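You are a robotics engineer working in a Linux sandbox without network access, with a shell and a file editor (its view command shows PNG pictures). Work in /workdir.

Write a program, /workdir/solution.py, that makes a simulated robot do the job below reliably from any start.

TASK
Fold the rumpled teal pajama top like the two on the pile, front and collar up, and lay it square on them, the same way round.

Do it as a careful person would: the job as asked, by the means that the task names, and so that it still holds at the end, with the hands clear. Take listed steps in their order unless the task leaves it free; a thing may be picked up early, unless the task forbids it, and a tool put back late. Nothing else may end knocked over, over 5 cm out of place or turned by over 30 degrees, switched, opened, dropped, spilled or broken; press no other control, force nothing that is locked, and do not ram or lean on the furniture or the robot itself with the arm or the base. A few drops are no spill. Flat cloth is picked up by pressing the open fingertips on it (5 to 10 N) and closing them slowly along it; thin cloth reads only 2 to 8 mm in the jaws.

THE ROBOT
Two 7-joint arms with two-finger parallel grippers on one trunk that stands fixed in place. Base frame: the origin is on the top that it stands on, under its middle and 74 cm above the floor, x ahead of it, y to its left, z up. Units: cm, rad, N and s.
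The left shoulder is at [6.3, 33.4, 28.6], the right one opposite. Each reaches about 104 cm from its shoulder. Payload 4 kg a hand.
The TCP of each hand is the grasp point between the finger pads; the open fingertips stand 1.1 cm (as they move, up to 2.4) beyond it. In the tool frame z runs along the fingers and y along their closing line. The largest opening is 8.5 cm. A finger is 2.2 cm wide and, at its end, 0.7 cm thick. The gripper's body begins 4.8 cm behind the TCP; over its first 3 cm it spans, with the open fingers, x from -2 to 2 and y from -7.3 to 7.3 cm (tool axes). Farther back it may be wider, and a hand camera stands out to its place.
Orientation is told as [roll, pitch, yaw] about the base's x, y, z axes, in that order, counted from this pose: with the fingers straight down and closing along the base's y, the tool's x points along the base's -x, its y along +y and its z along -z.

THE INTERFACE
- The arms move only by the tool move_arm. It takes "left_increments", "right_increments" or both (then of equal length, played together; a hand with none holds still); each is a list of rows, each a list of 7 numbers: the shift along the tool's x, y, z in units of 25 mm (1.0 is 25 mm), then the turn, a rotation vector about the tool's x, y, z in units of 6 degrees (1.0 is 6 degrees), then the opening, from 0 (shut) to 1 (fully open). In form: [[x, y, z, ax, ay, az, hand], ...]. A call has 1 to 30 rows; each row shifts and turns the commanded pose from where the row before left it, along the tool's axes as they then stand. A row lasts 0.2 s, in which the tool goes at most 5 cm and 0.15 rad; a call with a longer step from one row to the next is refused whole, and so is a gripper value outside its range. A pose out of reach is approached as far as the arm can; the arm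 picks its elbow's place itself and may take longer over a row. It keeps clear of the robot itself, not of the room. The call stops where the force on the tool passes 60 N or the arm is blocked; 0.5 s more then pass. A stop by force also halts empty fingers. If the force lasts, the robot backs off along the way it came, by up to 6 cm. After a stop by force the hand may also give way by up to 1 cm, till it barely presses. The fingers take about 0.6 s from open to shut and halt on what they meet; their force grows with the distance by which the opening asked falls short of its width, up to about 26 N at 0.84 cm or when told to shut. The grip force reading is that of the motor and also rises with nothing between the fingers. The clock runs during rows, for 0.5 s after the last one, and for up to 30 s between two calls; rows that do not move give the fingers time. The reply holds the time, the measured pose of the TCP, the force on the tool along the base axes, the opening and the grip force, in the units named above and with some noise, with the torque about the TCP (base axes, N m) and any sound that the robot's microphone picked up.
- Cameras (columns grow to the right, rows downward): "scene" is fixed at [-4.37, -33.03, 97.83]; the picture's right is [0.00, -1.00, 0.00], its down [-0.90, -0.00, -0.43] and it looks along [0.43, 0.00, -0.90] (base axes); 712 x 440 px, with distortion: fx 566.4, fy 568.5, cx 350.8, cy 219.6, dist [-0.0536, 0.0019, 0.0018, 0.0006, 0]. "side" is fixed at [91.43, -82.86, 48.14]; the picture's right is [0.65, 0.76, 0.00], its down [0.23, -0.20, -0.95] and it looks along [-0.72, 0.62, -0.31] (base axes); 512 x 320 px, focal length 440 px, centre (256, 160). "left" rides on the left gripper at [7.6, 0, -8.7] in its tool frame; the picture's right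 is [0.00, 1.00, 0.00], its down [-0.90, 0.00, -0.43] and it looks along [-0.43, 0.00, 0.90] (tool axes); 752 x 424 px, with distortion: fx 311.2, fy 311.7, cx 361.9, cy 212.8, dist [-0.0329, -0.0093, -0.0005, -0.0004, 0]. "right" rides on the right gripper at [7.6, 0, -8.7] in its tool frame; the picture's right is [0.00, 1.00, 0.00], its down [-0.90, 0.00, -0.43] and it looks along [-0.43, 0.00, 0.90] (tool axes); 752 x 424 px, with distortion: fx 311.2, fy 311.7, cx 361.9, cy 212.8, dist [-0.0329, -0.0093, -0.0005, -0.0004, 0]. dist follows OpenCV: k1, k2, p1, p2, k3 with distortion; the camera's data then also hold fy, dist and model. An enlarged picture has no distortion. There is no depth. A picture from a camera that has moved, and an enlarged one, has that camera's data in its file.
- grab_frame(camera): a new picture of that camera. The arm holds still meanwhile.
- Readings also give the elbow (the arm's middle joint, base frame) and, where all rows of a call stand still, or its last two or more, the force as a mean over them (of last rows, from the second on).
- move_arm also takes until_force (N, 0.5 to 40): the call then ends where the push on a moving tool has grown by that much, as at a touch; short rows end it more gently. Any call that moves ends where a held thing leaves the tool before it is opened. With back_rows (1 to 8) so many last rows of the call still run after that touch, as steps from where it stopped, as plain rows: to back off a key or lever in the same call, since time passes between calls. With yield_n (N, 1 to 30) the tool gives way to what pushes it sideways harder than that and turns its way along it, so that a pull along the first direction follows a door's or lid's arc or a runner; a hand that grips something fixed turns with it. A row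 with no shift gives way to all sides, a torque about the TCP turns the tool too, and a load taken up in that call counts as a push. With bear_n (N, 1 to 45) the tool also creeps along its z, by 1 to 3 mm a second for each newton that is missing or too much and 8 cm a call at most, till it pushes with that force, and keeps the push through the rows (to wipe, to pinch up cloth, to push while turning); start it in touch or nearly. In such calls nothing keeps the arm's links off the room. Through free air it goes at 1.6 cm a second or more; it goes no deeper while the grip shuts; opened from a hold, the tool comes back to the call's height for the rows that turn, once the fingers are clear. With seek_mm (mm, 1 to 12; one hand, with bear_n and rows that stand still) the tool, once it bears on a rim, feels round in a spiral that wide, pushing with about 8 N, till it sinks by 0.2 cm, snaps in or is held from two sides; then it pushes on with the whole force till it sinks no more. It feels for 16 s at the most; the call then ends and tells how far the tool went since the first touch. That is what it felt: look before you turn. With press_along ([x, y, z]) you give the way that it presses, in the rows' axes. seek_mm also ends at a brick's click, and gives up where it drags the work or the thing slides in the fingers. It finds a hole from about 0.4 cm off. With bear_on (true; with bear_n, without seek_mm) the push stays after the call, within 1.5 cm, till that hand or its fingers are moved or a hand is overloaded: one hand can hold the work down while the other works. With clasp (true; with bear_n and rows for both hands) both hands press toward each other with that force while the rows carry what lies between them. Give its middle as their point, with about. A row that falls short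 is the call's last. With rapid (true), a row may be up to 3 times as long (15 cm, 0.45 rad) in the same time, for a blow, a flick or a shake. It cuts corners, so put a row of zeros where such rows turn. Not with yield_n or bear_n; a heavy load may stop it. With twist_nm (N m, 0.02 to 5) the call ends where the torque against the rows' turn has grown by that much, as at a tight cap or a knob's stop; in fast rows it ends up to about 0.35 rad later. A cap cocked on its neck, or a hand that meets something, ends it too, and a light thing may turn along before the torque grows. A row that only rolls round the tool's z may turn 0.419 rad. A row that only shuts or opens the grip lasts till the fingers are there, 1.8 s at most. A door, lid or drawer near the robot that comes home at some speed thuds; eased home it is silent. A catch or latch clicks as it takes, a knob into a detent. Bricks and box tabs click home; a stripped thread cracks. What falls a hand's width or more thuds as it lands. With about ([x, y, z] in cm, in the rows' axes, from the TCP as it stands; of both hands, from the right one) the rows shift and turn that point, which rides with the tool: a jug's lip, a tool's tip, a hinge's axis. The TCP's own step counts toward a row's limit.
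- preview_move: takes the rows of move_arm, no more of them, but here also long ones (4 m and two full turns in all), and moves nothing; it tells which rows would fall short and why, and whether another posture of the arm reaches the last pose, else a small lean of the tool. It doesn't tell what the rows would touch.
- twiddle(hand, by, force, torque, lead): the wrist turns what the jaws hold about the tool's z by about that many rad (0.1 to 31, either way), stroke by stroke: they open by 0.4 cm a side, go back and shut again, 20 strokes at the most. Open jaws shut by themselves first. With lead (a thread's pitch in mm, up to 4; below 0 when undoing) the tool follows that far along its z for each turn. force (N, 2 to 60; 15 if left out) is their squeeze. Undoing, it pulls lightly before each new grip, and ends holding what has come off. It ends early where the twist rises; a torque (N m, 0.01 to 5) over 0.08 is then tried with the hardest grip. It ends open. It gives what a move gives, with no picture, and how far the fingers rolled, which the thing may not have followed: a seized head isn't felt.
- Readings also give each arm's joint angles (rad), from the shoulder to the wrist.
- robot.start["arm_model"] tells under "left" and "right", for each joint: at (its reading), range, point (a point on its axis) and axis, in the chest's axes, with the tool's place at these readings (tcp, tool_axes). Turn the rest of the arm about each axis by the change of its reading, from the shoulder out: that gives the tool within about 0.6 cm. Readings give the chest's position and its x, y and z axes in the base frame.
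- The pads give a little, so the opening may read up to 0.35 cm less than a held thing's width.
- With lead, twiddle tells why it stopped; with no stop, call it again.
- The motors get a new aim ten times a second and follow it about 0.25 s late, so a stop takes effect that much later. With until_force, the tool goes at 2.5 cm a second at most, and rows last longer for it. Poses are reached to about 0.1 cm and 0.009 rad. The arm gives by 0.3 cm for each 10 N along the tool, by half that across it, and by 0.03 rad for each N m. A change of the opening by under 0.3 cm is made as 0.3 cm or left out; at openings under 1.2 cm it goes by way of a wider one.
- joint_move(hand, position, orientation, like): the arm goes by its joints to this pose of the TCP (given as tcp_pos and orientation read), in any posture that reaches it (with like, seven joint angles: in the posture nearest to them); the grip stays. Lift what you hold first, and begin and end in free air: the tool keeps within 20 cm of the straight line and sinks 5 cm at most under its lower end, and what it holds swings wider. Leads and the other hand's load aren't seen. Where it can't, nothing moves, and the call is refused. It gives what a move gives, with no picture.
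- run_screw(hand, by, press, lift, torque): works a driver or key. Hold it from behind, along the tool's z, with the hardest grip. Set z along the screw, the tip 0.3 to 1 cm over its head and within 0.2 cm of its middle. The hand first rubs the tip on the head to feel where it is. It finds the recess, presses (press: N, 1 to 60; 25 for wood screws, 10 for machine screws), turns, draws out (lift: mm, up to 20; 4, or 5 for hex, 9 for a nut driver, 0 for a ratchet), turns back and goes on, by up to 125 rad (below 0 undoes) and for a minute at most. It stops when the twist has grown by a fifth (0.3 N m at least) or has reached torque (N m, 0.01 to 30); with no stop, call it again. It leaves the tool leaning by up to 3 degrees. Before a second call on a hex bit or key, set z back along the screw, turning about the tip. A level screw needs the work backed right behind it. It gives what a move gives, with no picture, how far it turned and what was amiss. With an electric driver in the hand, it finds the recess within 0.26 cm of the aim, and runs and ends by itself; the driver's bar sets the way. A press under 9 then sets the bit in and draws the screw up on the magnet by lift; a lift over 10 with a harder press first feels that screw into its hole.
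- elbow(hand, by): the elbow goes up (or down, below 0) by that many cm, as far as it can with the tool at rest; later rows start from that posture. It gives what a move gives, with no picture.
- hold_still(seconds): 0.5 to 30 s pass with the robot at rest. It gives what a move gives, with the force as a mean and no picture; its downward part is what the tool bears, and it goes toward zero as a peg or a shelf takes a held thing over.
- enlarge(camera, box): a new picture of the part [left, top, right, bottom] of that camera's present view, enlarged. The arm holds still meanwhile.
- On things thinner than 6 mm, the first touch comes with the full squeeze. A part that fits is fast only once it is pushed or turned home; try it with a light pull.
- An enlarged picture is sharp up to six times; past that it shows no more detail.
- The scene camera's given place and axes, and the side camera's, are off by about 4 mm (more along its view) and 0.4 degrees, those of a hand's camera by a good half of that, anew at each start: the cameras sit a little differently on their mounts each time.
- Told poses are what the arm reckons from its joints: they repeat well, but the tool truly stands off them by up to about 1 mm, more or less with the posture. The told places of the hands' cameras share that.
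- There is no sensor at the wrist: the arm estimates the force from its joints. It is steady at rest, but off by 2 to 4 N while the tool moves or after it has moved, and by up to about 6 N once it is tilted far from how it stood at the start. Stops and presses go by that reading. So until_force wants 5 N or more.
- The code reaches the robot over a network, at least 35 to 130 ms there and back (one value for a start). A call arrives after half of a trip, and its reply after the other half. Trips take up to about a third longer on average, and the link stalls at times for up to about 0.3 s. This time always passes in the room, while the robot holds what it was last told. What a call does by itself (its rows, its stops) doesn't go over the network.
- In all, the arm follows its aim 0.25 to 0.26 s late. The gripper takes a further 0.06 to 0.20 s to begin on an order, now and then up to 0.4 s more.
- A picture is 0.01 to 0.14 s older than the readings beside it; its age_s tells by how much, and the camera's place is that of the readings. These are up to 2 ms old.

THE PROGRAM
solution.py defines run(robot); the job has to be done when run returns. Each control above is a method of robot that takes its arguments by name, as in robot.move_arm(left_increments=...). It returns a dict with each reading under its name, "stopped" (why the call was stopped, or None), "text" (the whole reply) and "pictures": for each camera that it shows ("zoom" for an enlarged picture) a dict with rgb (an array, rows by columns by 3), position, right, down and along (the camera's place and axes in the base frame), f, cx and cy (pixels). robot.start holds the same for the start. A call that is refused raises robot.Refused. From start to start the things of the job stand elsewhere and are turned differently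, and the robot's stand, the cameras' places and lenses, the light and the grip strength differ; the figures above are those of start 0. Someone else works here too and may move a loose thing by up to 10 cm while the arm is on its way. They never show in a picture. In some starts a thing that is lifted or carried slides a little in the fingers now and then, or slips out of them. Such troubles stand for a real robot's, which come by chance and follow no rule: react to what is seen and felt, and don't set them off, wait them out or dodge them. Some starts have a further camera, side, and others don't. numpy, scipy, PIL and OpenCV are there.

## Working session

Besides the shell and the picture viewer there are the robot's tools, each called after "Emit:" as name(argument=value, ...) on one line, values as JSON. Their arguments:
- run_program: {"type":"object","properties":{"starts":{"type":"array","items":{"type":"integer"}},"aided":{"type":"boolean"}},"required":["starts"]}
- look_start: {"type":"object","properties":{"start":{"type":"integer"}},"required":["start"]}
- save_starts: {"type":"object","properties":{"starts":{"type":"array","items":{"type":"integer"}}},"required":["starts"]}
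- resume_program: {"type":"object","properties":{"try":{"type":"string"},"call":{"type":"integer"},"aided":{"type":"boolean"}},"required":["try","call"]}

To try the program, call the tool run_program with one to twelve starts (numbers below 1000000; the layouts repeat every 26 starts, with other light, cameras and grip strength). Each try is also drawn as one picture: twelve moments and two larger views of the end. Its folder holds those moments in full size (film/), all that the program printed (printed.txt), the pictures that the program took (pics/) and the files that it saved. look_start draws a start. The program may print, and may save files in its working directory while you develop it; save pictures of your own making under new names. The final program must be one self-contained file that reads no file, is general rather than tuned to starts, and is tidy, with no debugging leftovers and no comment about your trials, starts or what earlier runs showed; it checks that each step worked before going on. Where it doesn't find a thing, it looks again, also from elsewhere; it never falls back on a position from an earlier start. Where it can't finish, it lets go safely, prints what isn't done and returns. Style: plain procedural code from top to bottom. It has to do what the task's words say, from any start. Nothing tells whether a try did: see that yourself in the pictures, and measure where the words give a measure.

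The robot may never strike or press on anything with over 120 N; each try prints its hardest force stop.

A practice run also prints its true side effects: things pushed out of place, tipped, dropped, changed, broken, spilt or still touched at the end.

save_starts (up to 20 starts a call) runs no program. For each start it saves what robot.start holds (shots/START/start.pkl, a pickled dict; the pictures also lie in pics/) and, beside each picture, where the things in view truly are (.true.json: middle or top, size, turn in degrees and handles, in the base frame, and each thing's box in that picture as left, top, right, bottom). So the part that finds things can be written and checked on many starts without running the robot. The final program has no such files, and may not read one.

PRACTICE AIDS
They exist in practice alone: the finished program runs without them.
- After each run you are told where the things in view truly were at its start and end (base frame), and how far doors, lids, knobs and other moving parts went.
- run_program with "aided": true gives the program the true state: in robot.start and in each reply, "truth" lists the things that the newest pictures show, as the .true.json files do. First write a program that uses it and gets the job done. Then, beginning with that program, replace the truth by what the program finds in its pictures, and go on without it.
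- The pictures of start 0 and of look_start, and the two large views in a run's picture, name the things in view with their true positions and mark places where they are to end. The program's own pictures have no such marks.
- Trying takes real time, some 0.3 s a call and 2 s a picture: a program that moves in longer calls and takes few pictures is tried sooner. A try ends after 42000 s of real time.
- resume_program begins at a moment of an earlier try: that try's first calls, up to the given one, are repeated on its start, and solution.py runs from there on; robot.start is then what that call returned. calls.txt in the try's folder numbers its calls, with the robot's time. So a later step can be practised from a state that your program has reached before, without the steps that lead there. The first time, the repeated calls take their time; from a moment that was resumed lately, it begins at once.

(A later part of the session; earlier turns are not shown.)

View /tmp/m0.jpg

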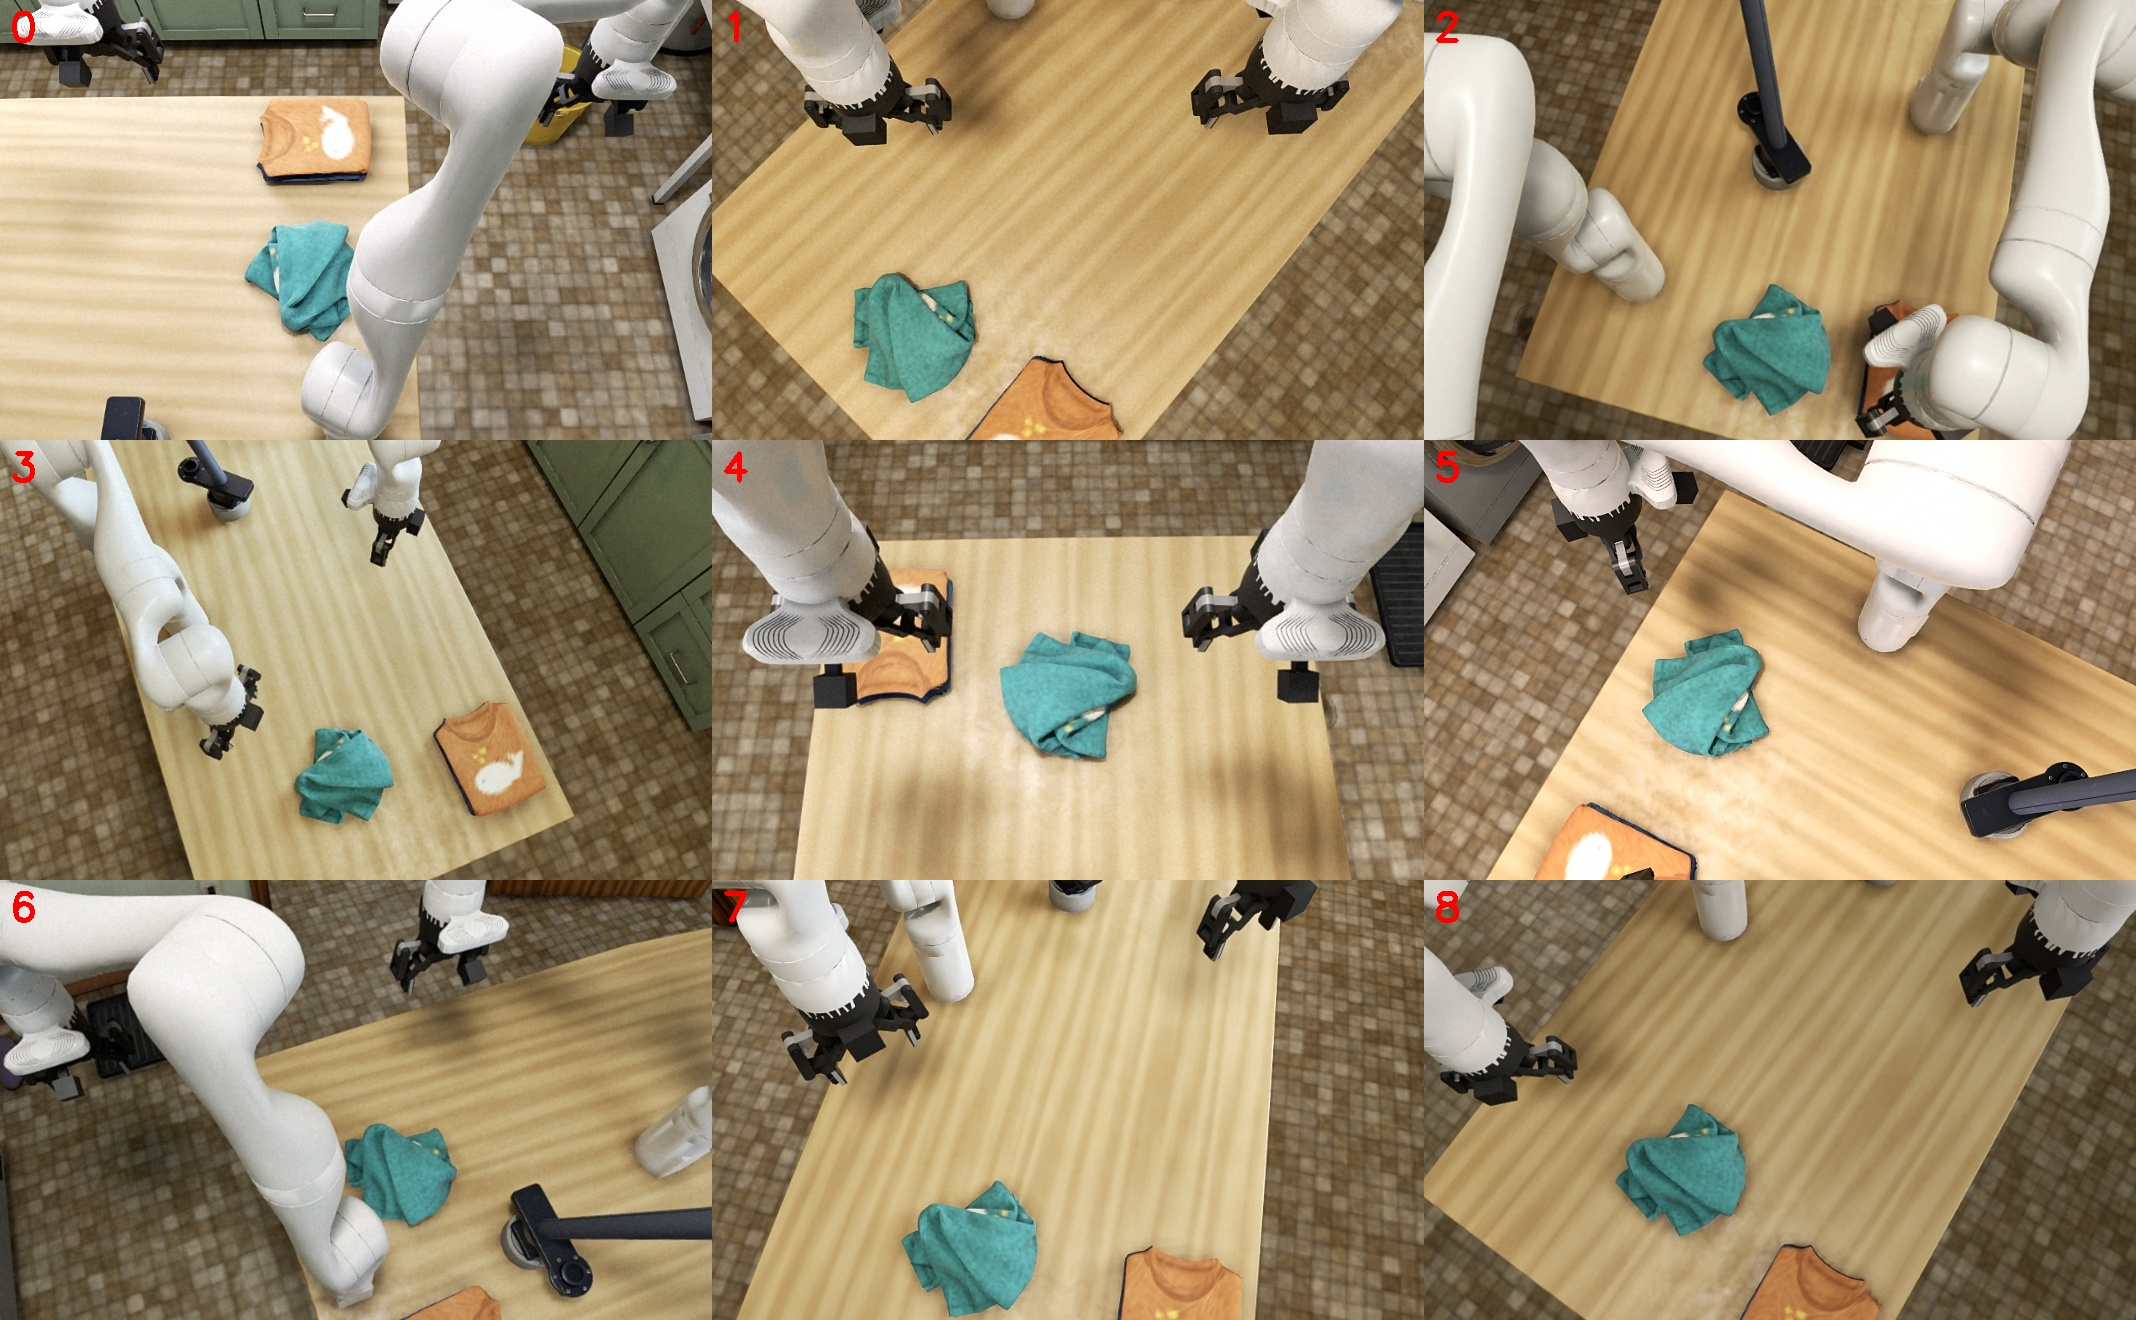

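View /tmp/m1.jpg

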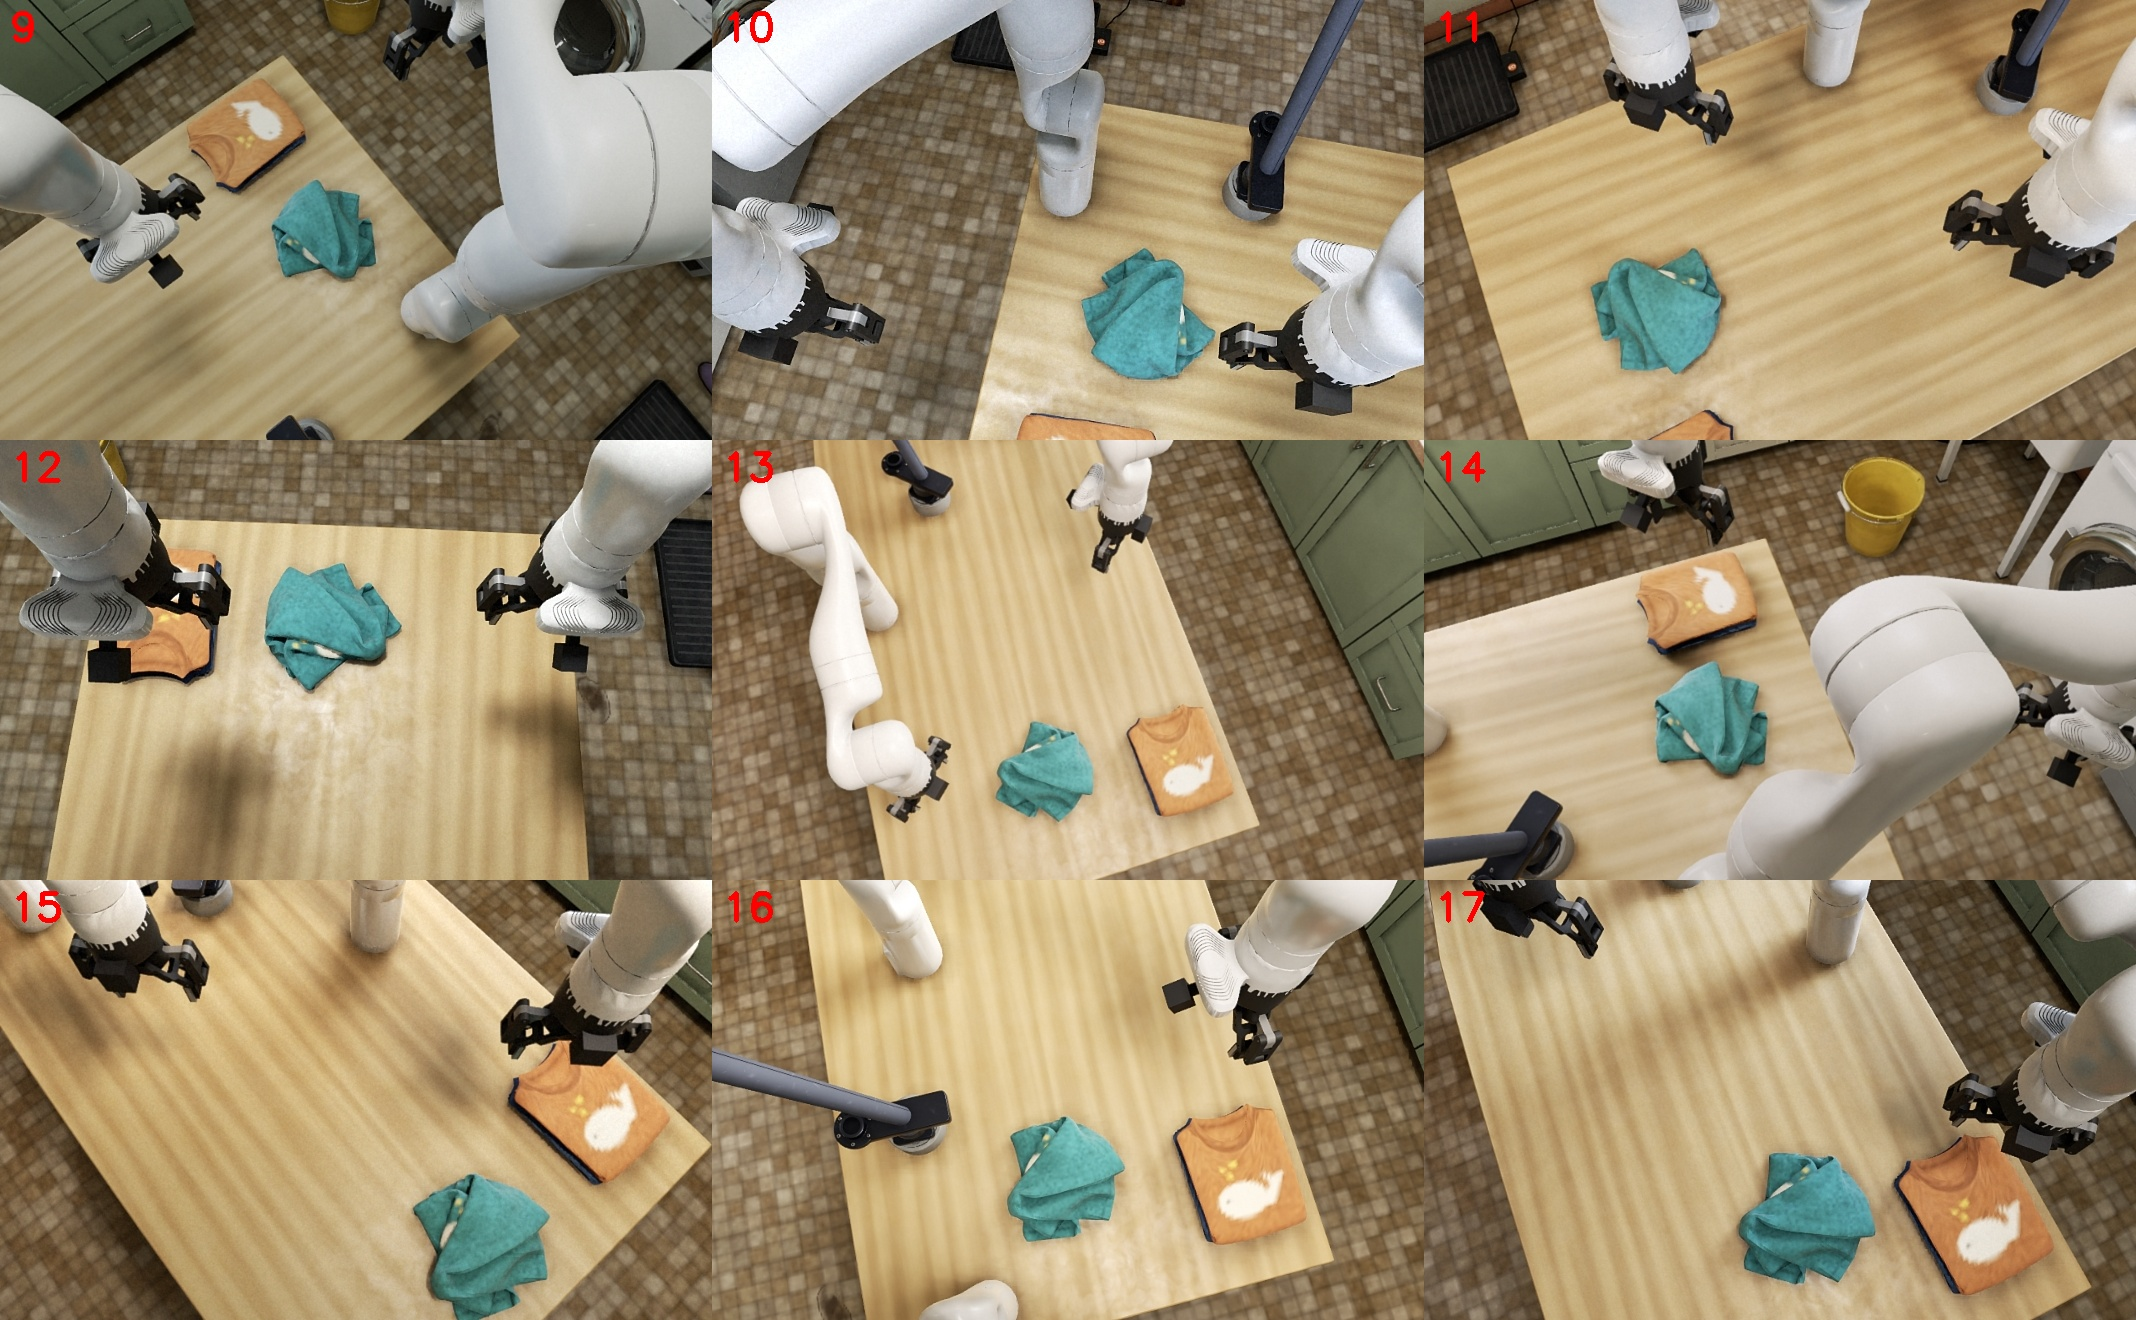

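View /tmp/m2.jpg

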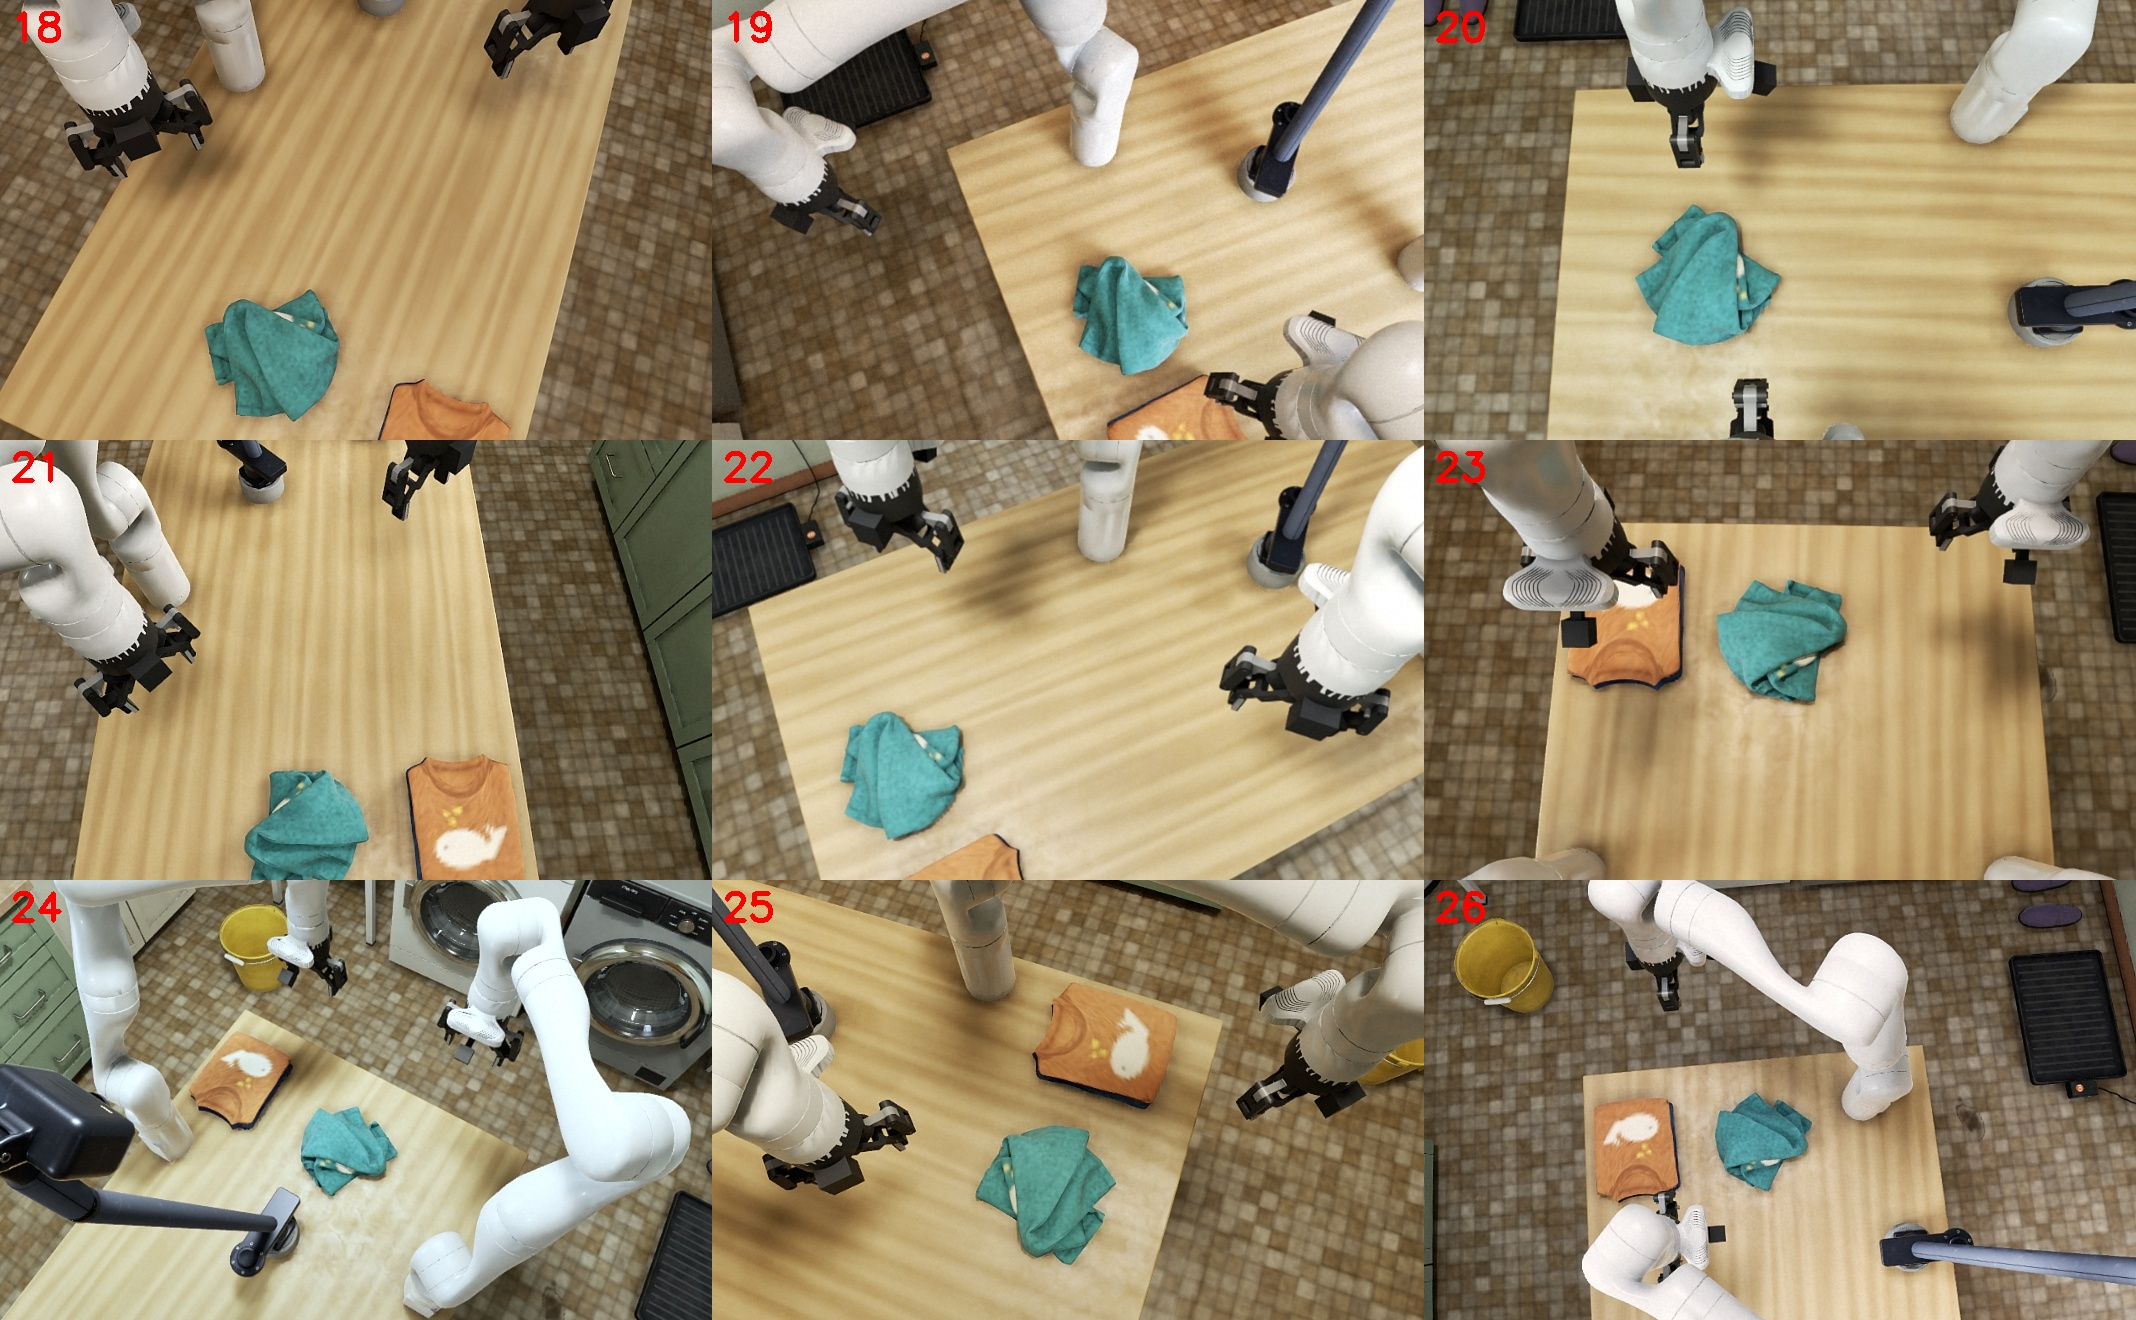

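```bash
cd /workdir; python3 -c "
import json,glob
for s in range(32):
    seen={}
    for c in ['scene','left','right','side']:
        t=json.load(open(f'shots/{s}/pics/000_{c}.true.json'))
        for th in t['things']:
            seen[(th['name'],tuple(th['centre']))]=th
    print('---',s)
    for k,th in seen.items():
        print('  ',th['name'],th['centre'],th.get('size',''),th.get('yaw',''),th.get('lies_open',''),th.get('top_z',''))
"
```

```text
--- 0
   teal pajama top [30.4, -25.7, 2.2]   0.22 6.5
   folded pajama top [57.7, -26.4, 3.1] [18.9, 22.9, 2.1] 1.0  
   folded pajama top [57.6, -25.6, 1.0] [18.9, 22.9, 2.1] -1.0  
--- 1
   teal pajama top [66.9, -50.0, 2.2]   0.22 6.5
--- 2
   teal pajama top [29.5, -18.0, 2.2]   0.22 6.5
   folded pajama top [45.3, 1.0, 3.1] [18.9, 22.9, 2.1] 46.0  
   folded pajama top [44.7, 1.4, 1.0] [18.9, 22.9, 2.1] 44.0  
--- 3
   teal pajama top [53.3, -49.8, 2.2]   0.22 6.5
--- 4
   teal pajama top [46.1, 0.5, 2.2]   0.22 6.5
   folded pajama top [56.4, 27.7, 3.1] [18.9, 22.9, 2.1] 91.0  
   folded pajama top [55.6, 27.6, 1.0] [18.9, 22.9, 2.1] 89.0  
--- 5
   teal pajama top [38.1, -29.4, 2.2]   0.22 6.5
   folded pajama top [59.5, -6.1, 3.1] [18.9, 22.9, 2.1] 46.0  
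   folded pajama top [58.8, -5.7, 1.0] [18.9, 22.9, 2.1] 44.0  
--- 6
   teal pajama top [20.0, 16.0, 2.2]   0.22 6.5
--- 7
   teal pajama top [54.0, -53.5, 2.2]   0.22 6.5
--- 8
   teal pajama top [52.4, -47.3, 2.2]   0.22 6.5
--- 9
   teal pajama top [30.9, -26.2, 2.2]   0.22 6.5
   folded pajama top [57.7, -26.4, 3.1] [18.9, 22.9, 2.1] 1.0  
   folded pajama top [57.6, -25.6, 1.0] [18.9, 22.9, 2.1] -1.0  
--- 10
   teal pajama top [26.8, -15.5, 2.2]   0.22 6.5
   folded pajama top [52.7, -21.4, 3.1] [18.9, 22.9, 2.1] 1.0  
   folded pajama top [52.6, -20.6, 1.0] [18.9, 22.9, 2.1] -1.0  
--- 11
   teal pajama top [59.5, -43.7, 2.2]   0.22 6.5
--- 12
   teal pajama top [56.0, 1.4, 2.2]   0.22 6.5
   folded pajama top [56.4, 27.7, 3.1] [18.9, 22.9, 2.1] 91.0  
   folded pajama top [55.6, 27.6, 1.0] [18.9, 22.9, 2.1] 89.0  
--- 13
   teal pajama top [60.0, -46.3, 2.2]   0.22 6.5
--- 14
   teal pajama top [32.1, -13.3, 2.2]   0.22 6.5
   folded pajama top [52.4, 1.0, 3.1] [18.9, 22.9, 2.1] 46.0  
   folded pajama top [51.8, 1.4, 1.0] [18.9, 22.9, 2.1] 44.0  
--- 15
   teal pajama top [60.5, 52.9, 2.2]   0.22 6.5
   folded pajama top [37.9, 70.1, 3.1] [18.9, 22.9, 2.1] 136.0  
   folded pajama top [37.5, 69.4, 1.0] [18.9, 22.9, 2.1] 134.0  
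--- 16
   teal pajama top [23.0, -14.1, 2.2]   0.22 6.5
   folded pajama top [52.7, -21.4, 3.1] [18.9, 22.9, 2.1] 1.0  
   folded pajama top [52.6, -20.6, 1.0] [18.9, 22.9, 2.1] -1.0  
--- 17
   teal pajama top [54.6, 45.9, 2.2]   0.22 6.5
   folded pajama top [45.0, 70.1, 3.1] [18.9, 22.9, 2.1] 136.0  
   folded pajama top [44.5, 69.5, 1.0] [18.9, 22.9, 2.1] 134.0  
--- 18
   teal pajama top [59.6, -45.7, 2.2]   0.22 6.5
--- 19
   teal pajama top [34.6, -14.2, 2.2]   0.22 6.5
   folded pajama top [52.4, 1.0, 3.1] [18.9, 22.9, 2.1] 46.0  
   folded pajama top [51.8, 1.4, 1.0] [18.9, 22.9, 2.1] 44.0  
--- 20
   teal pajama top [51.2, -5.7, 2.2]   0.22 6.5
   folded pajama top [56.4, 27.7, 3.1] [18.9, 22.9, 2.1] 91.0  
   folded pajama top [55.6, 27.6, 1.0] [18.9, 22.9, 2.1] 89.0  
--- 21
   teal pajama top [61.5, -46.3, 2.2]   0.22 6.5
--- 22
   teal pajama top [60.6, -48.5, 2.2]   0.22 6.5
--- 23
   teal pajama top [43.5, 2.9, 2.2]   0.22 6.5
   folded pajama top [46.4, 27.7, 3.1] [18.9, 22.9, 2.1] 91.0  
   folded pajama top [45.6, 27.6, 1.0] [18.9, 22.9, 2.1] 89.0  
--- 24
   teal pajama top [23.6, -2.2, 2.2]   0.22 6.5
   folded pajama top [26.4, 27.7, 3.1] [18.9, 22.9, 2.1] 91.0  
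   folded pajama top [25.6, 27.6, 1.0] [18.9, 22.9, 2.1] 89.0  
--- 25
   teal pajama top [44.4, 25.9, 2.2]   0.22 6.5
   folded pajama top [27.3, 45.3, 3.1] [18.9, 22.9, 2.1] 136.0  
   folded pajama top [26.9, 44.7, 1.0] [18.9, 22.9, 2.1] 134.0  
--- 26
   teal pajama top [30.4, -25.7, 2.2]   0.22 6.5
   folded pajama top [57.7, -26.4, 3.1] [18.9, 22.9, 2.1] 1.0  
   folded pajama top [57.6, -25.6, 1.0] [18.9, 22.9, 2.1] -1.0  
--- 27
   teal pajama top [66.9, -50.0, 2.2]   0.22 6.5
--- 28
   teal pajama top [29.5, -18.0, 2.2]   0.22 6.5
   folded pajama top [45.3, 1.0, 3.1] [18.9, 22.9, 2.1] 46.0  
   folded pajama top [44.7, 1.4, 1.0] [18.9, 22.9, 2.1] 44.0  
--- 29
   teal pajama top [53.3, -49.8, 2.2]   0.22 6.5
--- 30
   teal pajama top [46.1, 0.5, 2.2]   0.22 6.5
   folded pajama top [56.4, 27.7, 3.1] [18.9, 22.9, 2.1] 91.0  
   folded pajama top [55.6, 27.6, 1.0] [18.9, 22.9, 2.1] 89.0  
--- 31
   teal pajama top [38.1, -29.4, 2.2]   0.22 6.5
   folded pajama top [59.5, -6.1, 3.1] [18.9, 22.9, 2.1] 46.0  
   folded pajama top [58.8, -5.7, 1.0] [18.9, 22.9, 2.1] 44.0  
```

```bash
mkdir -p /workdir/dev; cd /workdir; cat > solution.py <<'EOF'
import os, time, sys
import numpy as np, cv2
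from scipy.spatial.transform import Rotation as Rot
R0=np.diag([-1.,1,-1])
def pose(r,h):
    return np.array(r[h+'_tcp_pos']), Rot.from_euler('xyz',r[h+'_orientation']).as_matrix()@R0
def rows(p,R,q,Q,g,n):
    out=[];rv=Rot.from_matrix(R.T@Q).as_rotvec()/n;d=(np.array(q)-p)/n
    for i in range(n):
        out.append([*(R.T@d/2.5),*(rv/np.radians(6)),g]);R=R@Rot.from_rotvec(rv).as_matrix()
    return [[float(x) for x in r] for r in out]
def run(robot):
    print(os.getcwd(),os.listdir('.'),os.path.exists('/workdir/dev'))
    r=robot.start
    print(r.get('truth'))
    def go(h,q,Q,g,n,**k):
        nonlocal r
        t=time.time()
        p,R=pose(r,h)
        r=robot.move_arm(**{h+'_increments':rows(p,R,q,Q,g,n)},**k)
        print('real',time.time()-t,list(r),list(r.get('pictures',{})));print(r['text'])
    def pic(c):
        t=time.time();x=robot.grab_frame(camera=c);print('pic',time.time()-t,list(x),x['text']);return x
    tilt=Rot.from_euler('y',25,degrees=True).as_matrix()@R0
    go('right',[45,-26,30],tilt,1,12)
    pic('right')
    print(robot.enlarge(camera='right',box=[250,100,500,300])['pictures']['zoom']['rgb'].shape)
    go('right',[30,-26,12],R0,1,8)
    pic('right')
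    go('right',[30,-26,0],R0,1,12,until_force=6)
    pic('right')
    go('right',r['right_tcp_pos'],R0,0,4)
    go('right',[40,-10,60],R0,0,20)
    pic('side');pic('scene');pic('right')
EOF
```

```text
(no output)
```

Emit:
run_program(starts=[0], aided=true)

```text
start 0: the program ran to its end; ended at 19 s after 12 calls; force stops 0; side effects: pajama top is still touched; picture: runs/003_start0/film.png
truly, at the start (base frame, cm): teal pajama top middle [30.4, -25.7, 2.2], its own corners (two of the hem, then the upper outer ends) [[31.8, -31.1, 0.3], [29.9, -25.2, 0.2], [37.1, -23.6, 0.1], [18.3, -28.0, 0.2]], the middle of its top edge [27.8, -20.6, 0.2], 22% lying open; folded pajama top middle [57.7, -26.4, 3.1], turned 1.0 degrees; folded pajama top middle [57.6, -25.6, 1.0], turned -1.0 degrees
truly, at the end (base frame, cm): teal pajama top middle [38.9, -13.3, 43.9], its own corners (two of the hem, then the upper outer ends) [[40.3, -15.8, 43.0], [39.2, -14.5, 42.6], [48.2, -15.4, 33.8], [27.6, -14.0, 42.3]], the middle of its top edge [36.0, -12.2, 41.0], 14% lying open; folded pajama top middle [57.7, -26.4, 3.1], turned 1.0 degrees; folded pajama top middle [57.6, -25.6, 1.0], turned -1.0 degrees
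s z of", 'chest position', 'chest axes', 'truth', 'pictures'] []
time: 14.2
left_tcp_pos: [45.95, -1.87, 36.26]
left_orientation: [0.0, 0.0, 0.0]
left_force: [0.1, 0.1, 0.0]
left_wrist_torque: [0.0, 0.01, -0.03]
left_finger_gap: 8.51
left_grasp_force: 0.1
left_joint angles: [0.616, 0.553, -0.209, 0.942, 0.11, 1.655, 2.356]
left_elbow: [24.3, 20.71, 64.49]
right_tcp_pos: [30.12, -25.63, 3.26]
right_orientation: [0.015, -0.016, 0.005]
right_force: [-0.4, 6.8, 37.2]
right_wrist_torque: [0.73, 0.04, 0.1]
right_finger_gap: 2.18
right_grasp_force: 24.4
right_joint angles: [0.539, 0.52, 0.346, 2.512, -0.998, 0.215, -2.389]
right_elbow: [24.4, -22.7, 65.0]
right joints allow a turn about the tool's z of: [1.047, -6.283]
chest position: [-0.01, 0.01, 28.57]
chest axes: [[1.0, 0.0, 0.0004], [0.0, 1.0, -0.0003], [-0.0004, 0.0003, 1.0]]
real 88.09292030334473 ['stopped', 'text', 'time', 'left_tcp_pos', 'left_orientation', 'left_force', 'left_wrist_torque', 'left_finger_gap', 'left_grasp_force', 'left_joint angles', 'left_elbow', 'right_tcp_pos', 'right_orientation', 'right_force', 'right_wrist_torque', 'right_finger_gap', 'right_grasp_force', 'right_joint angles', 'right_elbow', 'right hand out of reach, approached as far as the arm can', "right joints allow a turn about the tool's z of", 'chest position', 'chest axes', 'truth', 'pictures'] []
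time: 19.0
left_tcp_pos: [45.96, -1.87, 36.24]
left_orientation: [0.0, 0.0, 0.0]
left_force: [0.1, 0.0, -0.1]
left_wrist_torque: [0.01, 0.02, -0.04]
left_finger_gap: 8.51
left_grasp_force: 0.0
left_joint angles: [0.616, 0.553, -0.209, 0.942, 0.11, 1.655, 2.356]
left_elbow: [24.3, 20.71, 64.49]
right_tcp_pos: [38.47, -12.55, 47.06]
right_orientation: [-0.016, 0.007, 0.002]
right_force: [0.7, -1.4, 1.5]
right_wrist_torque: [0.33, 0.18, 0.18]
right_finger_gap: 1.57
right_grasp_force: 25.9
right_joint angles: [1.424, 0.559, 1.78, 1.133, -0.606, 2.054, -3.06]
right_elbow: [10.59, -10.6, 63.91]
right hand out of reach, approached as far as the arm can: row 17 (row 17: joint 6, 7 at its end (1 is at the shoulder); short by 3.1 cm and 0.0 rad)
right joints allow a turn about the tool's z of: [0.0, -3.665]
chest position: [-0.0, -0.0, 28.57]
chest axes: [[1.0, 0.0, 0.0], [0.0, 1.0, 0.0], [0.0, 0.0, 1.0]]
pic 2.6326613426208496 ['stopped', 'text', 'taken', 'truth', 'pictures'] taken
pic 2.3566153049468994 ['stopped', 'text', 'taken', 'truth', 'pictures'] taken
pic 2.6708462238311768 ['stopped', 'text', 'taken', 'truth', 'pictures'] taken
```

```bash
cd /workdir; ls -R runs; cat runs/003_start0/calls.txt; grep -v -E '^(left|chest)' runs/003_start0/printed.txt | cut -c1-330
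```

```text
runs:
003_start0

runs/003_start0:
calls.txt
film
film.png
pics
printed.txt
solution.py

runs/003_start0/film:
00_0s.png
01_0s.png
02_6s.png
03_6s.png
04_11s.png
05_11s.png
06_19s.png
07_19s.png
08_19s.png
09_19s.png
10_19s.png
11_19s.png

runs/003_start0/pics:
000_left.json
000_left.png
000_right.json
000_right.png
000_scene.json
000_scene.png
000_side.json
000_side.png
002_right.json
002_right.png
003_zoom.json
003_zoom.png
006_right.json
006_right.png
009_right.json
009_right.png
013_side.json
013_side.png
014_scene.json
014_scene.png
015_right.json
015_right.png
1 3.7 s move_arm
2 3.8 s grab_frame
3 3.9 s enlarge
4 6.1 s move_arm
5 6.2 s grab_frame
6 11.1 s move_arm
7 11.2 s grab_frame
8 14.2 s move_arm
9 19.0 s move_arm
10 19.1 s grab_frame
11 19.2 s grab_frame
12 19.3 s grab_frame
/workdir/runs/003_start0 ['.link', 'solution.py', 'printed.txt', 'pics'] True
[{'name': 'teal pajama top', 'centre': [30.4, -25.7, 2.2], 'corners': [[30.1, -36.9, 1.5], [39.8, -27.1, 1.7], [29.3, -14.7, 1.1], [18.0, -29.1, 0.5]], 'top_z': 6.5, 'own_corners': [[31.8, -31.1, 0.3], [29.9, -25.2, 0.2], [37.1, -23.6, 0.1], [18.3, -28.0, 0.2]], 'lies_open': 0.22, 'neck': [27.8, -20.6, 0.2]}, {'name': 'folded pa
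real 2.4938266277313232 ['stopped', 'text', 'time', 'left_tcp_pos', 'left_orientation', 'left_force', 'left_wrist_torque', 'left_finger_gap', 'left_grasp_force', 'left_joint angles', 'left_elbow', 'right_tcp_pos', 'right_orientation', 'right_force', 'right_wrist_torque', 'right_finger_gap', 'right_grasp_force', 'right_joint angl
time: 3.7
right_tcp_pos: [45.04, -26.0, 29.95]
right_orientation: [-0.004, 0.434, -0.002]
right_force: [-0.5, -1.2, 3.3]
right_wrist_torque: [0.01, -0.23, 0.03]
right_finger_gap: 8.51
right_grasp_force: 0.1
right_joint angles: [0.424, 0.571, 0.525, 1.25, -0.241, 1.824, -3.061]
right_elbow: [27.2, -24.11, 63.79]
right joints allow a turn about the tool's z of: [0.349, -6.283]
pic 0.7144367694854736 ['stopped', 'text', 'taken', 'truth', 'pictures'] taken
(421, 752, 3)
real 1.5652046203613281 ['stopped', 'text', 'time', 'left_tcp_pos', 'left_orientation', 'left_force', 'left_wrist_torque', 'left_finger_gap', 'left_grasp_force', 'left_joint angles', 'left_elbow', 'right_tcp_pos', 'right_orientation', 'right_force', 'right_wrist_torque', 'right_finger_gap', 'right_grasp_force', 'right_joint angl
time: 6.1
right_tcp_pos: [29.96, -25.95, 11.99]
right_orientation: [0.009, 0.002, 0.0]
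right_force: [2.4, -0.8, 2.7]
right_wrist_torque: [0.14, 0.44, 0.16]
right_finger_gap: 8.51
right_grasp_force: 0.0
right_joint angles: [0.986, 0.257, 0.864, 2.41, -0.368, 0.595, -2.972]
right_elbow: [12.81, -24.08, 69.21]
right joints allow a turn about the tool's z of: [1.396, -6.283]
pic 0.8262817859649658 ['stopped', 'text', 'taken', 'truth', 'pictures'] taken
real 32.35203528404236 ['stopped', 'text', 'time', 'left_tcp_pos', 'left_orientation', 'left_force', 'left_wrist_torque', 'left_finger_gap', 'left_grasp_force', 'left_joint angles', 'left_elbow', 'right_tcp_pos', 'right_orientation', 'right_force', 'right_wrist_torque', 'right_finger_gap', 'right_grasp_force', 'right_joint angle
time: 11.1
right_tcp_pos: [29.98, -26.02, 2.34]
right_orientation: [0.005, 0.004, -0.002]
right_force: [1.4, 1.3, 5.9]
right_wrist_torque: [-0.07, 0.14, 0.13]
right_finger_gap: 8.58
right_grasp_force: 0.8
right_joint angles: [0.506, 0.555, 0.312, 2.503, -1.012, 0.199, -2.377]
right_elbow: [25.79, -22.69, 64.19]
right joints allow a turn about the tool's z of: [1.047, -6.283]
stopped in row 11 (right hand): the force on the tool changed by as much as was asked; the commanded pose now lies on the row's line, as far along as the tool got
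pic 2.4962542057037354 ['stopped', 'text', 'taken', 'truth', 'pictures'] taken
real 57.4295699596405 ['stopped', 'text', 'time', 'left_tcp_pos', 'left_orientation', 'left_force', 'left_wrist_torque', 'left_finger_gap', 'left_grasp_force', 'left_joint angles', 'left_elbow', 'right_tcp_pos', 'right_orientation', 'right_force', 'right_wrist_torque', 'right_finger_gap', 'right_grasp_force', 'right_joint angles
time: 14.2
right_tcp_pos: [30.12, -25.63, 3.26]
right_orientation: [0.015, -0.016, 0.005]
right_force: [-0.4, 6.8, 37.2]
right_wrist_torque: [0.73, 0.04, 0.1]
right_finger_gap: 2.18
right_grasp_force: 24.4
right_joint angles: [0.539, 0.52, 0.346, 2.512, -0.998, 0.215, -2.389]
right_elbow: [24.4, -22.7, 65.0]
right joints allow a turn about the tool's z of: [1.047, -6.283]
real 88.09292030334473 ['stopped', 'text', 'time', 'left_tcp_pos', 'left_orientation', 'left_force', 'left_wrist_torque', 'left_finger_gap', 'left_grasp_force', 'left_joint angles', 'left_elbow', 'right_tcp_pos', 'right_orientation', 'right_force', 'right_wrist_torque', 'right_finger_gap', 'right_grasp_force', 'right_joint angle
time: 19.0
right_tcp_pos: [38.47, -12.55, 47.06]
right_orientation: [-0.016, 0.007, 0.002]
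right_force: [0.7, -1.4, 1.5]
right_wrist_torque: [0.33, 0.18, 0.18]
right_finger_gap: 1.57
right_grasp_force: 25.9
right_joint angles: [1.424, 0.559, 1.78, 1.133, -0.606, 2.054, -3.06]
right_elbow: [10.59, -10.6, 63.91]
right hand out of reach, approached as far as the arm can: row 17 (row 17: joint 6, 7 at its end (1 is at the shoulder); short by 3.1 cm and 0.0 rad)
right joints allow a turn about the tool's z of: [0.0, -3.665]
pic 2.6326613426208496 ['stopped', 'text', 'taken', 'truth', 'pictures'] taken
pic 2.3566153049468994 ['stopped', 'text', 'taken', 'truth', 'pictures'] taken
pic 2.6708462238311768 ['stopped', 'text', 'taken', 'truth', 'pictures'] taken
```

View /workdir/runs/003_start0/film.png

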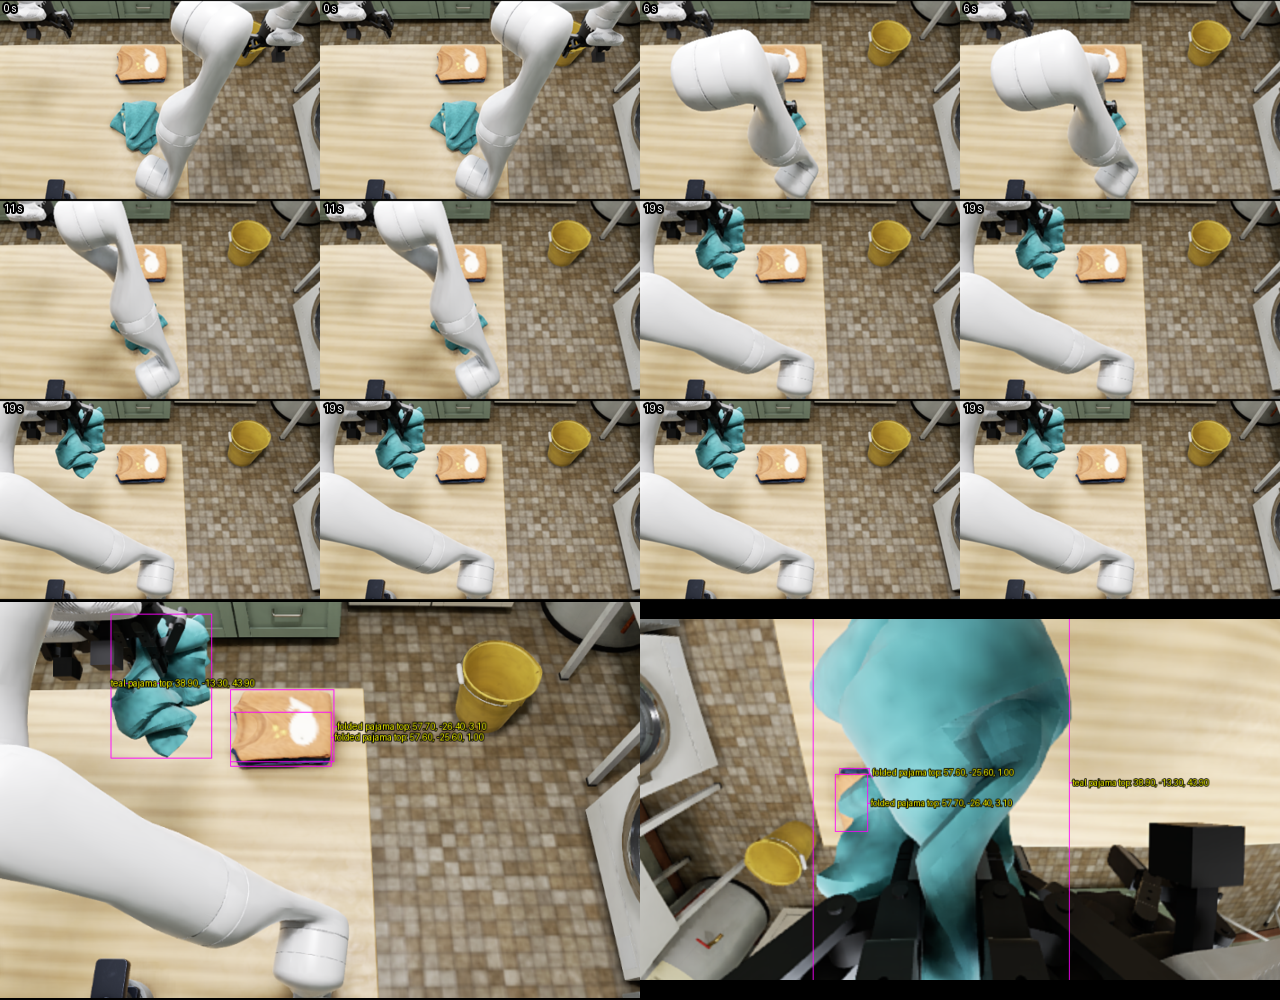

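```bash
cd /workdir/runs/003_start0/pics; python3 -c "
import cv2,numpy as np
a=[cv2.resize(cv2.imread(f),(752,424)) for f in ['002_right.png','003_zoom.png','006_right.png','009_right.png','013_side.png','014_scene.png']]
cv2.imwrite('/tmp/a.jpg',np.vstack([np.hstack(a[i:i+2]) for i in (0,2,4)]),[1,92])"; cat 003_zoom.json; python3 -c "import mujoco;print(mujoco.__version__)"; lscpu | head -20
```

```text
{"position": [41.81, -26.01, 40.94], "right": [-0.0011, 1.0, -0.0019], "down": [1.0, 0.0012, 0.0095], "along": [0.0095, -0.0019, -0.9999], "f": 648.0, "cx": 347.7, "cy": 237.1, "age_s": 0.02}3.10.0bash: lscpu: command not found
```

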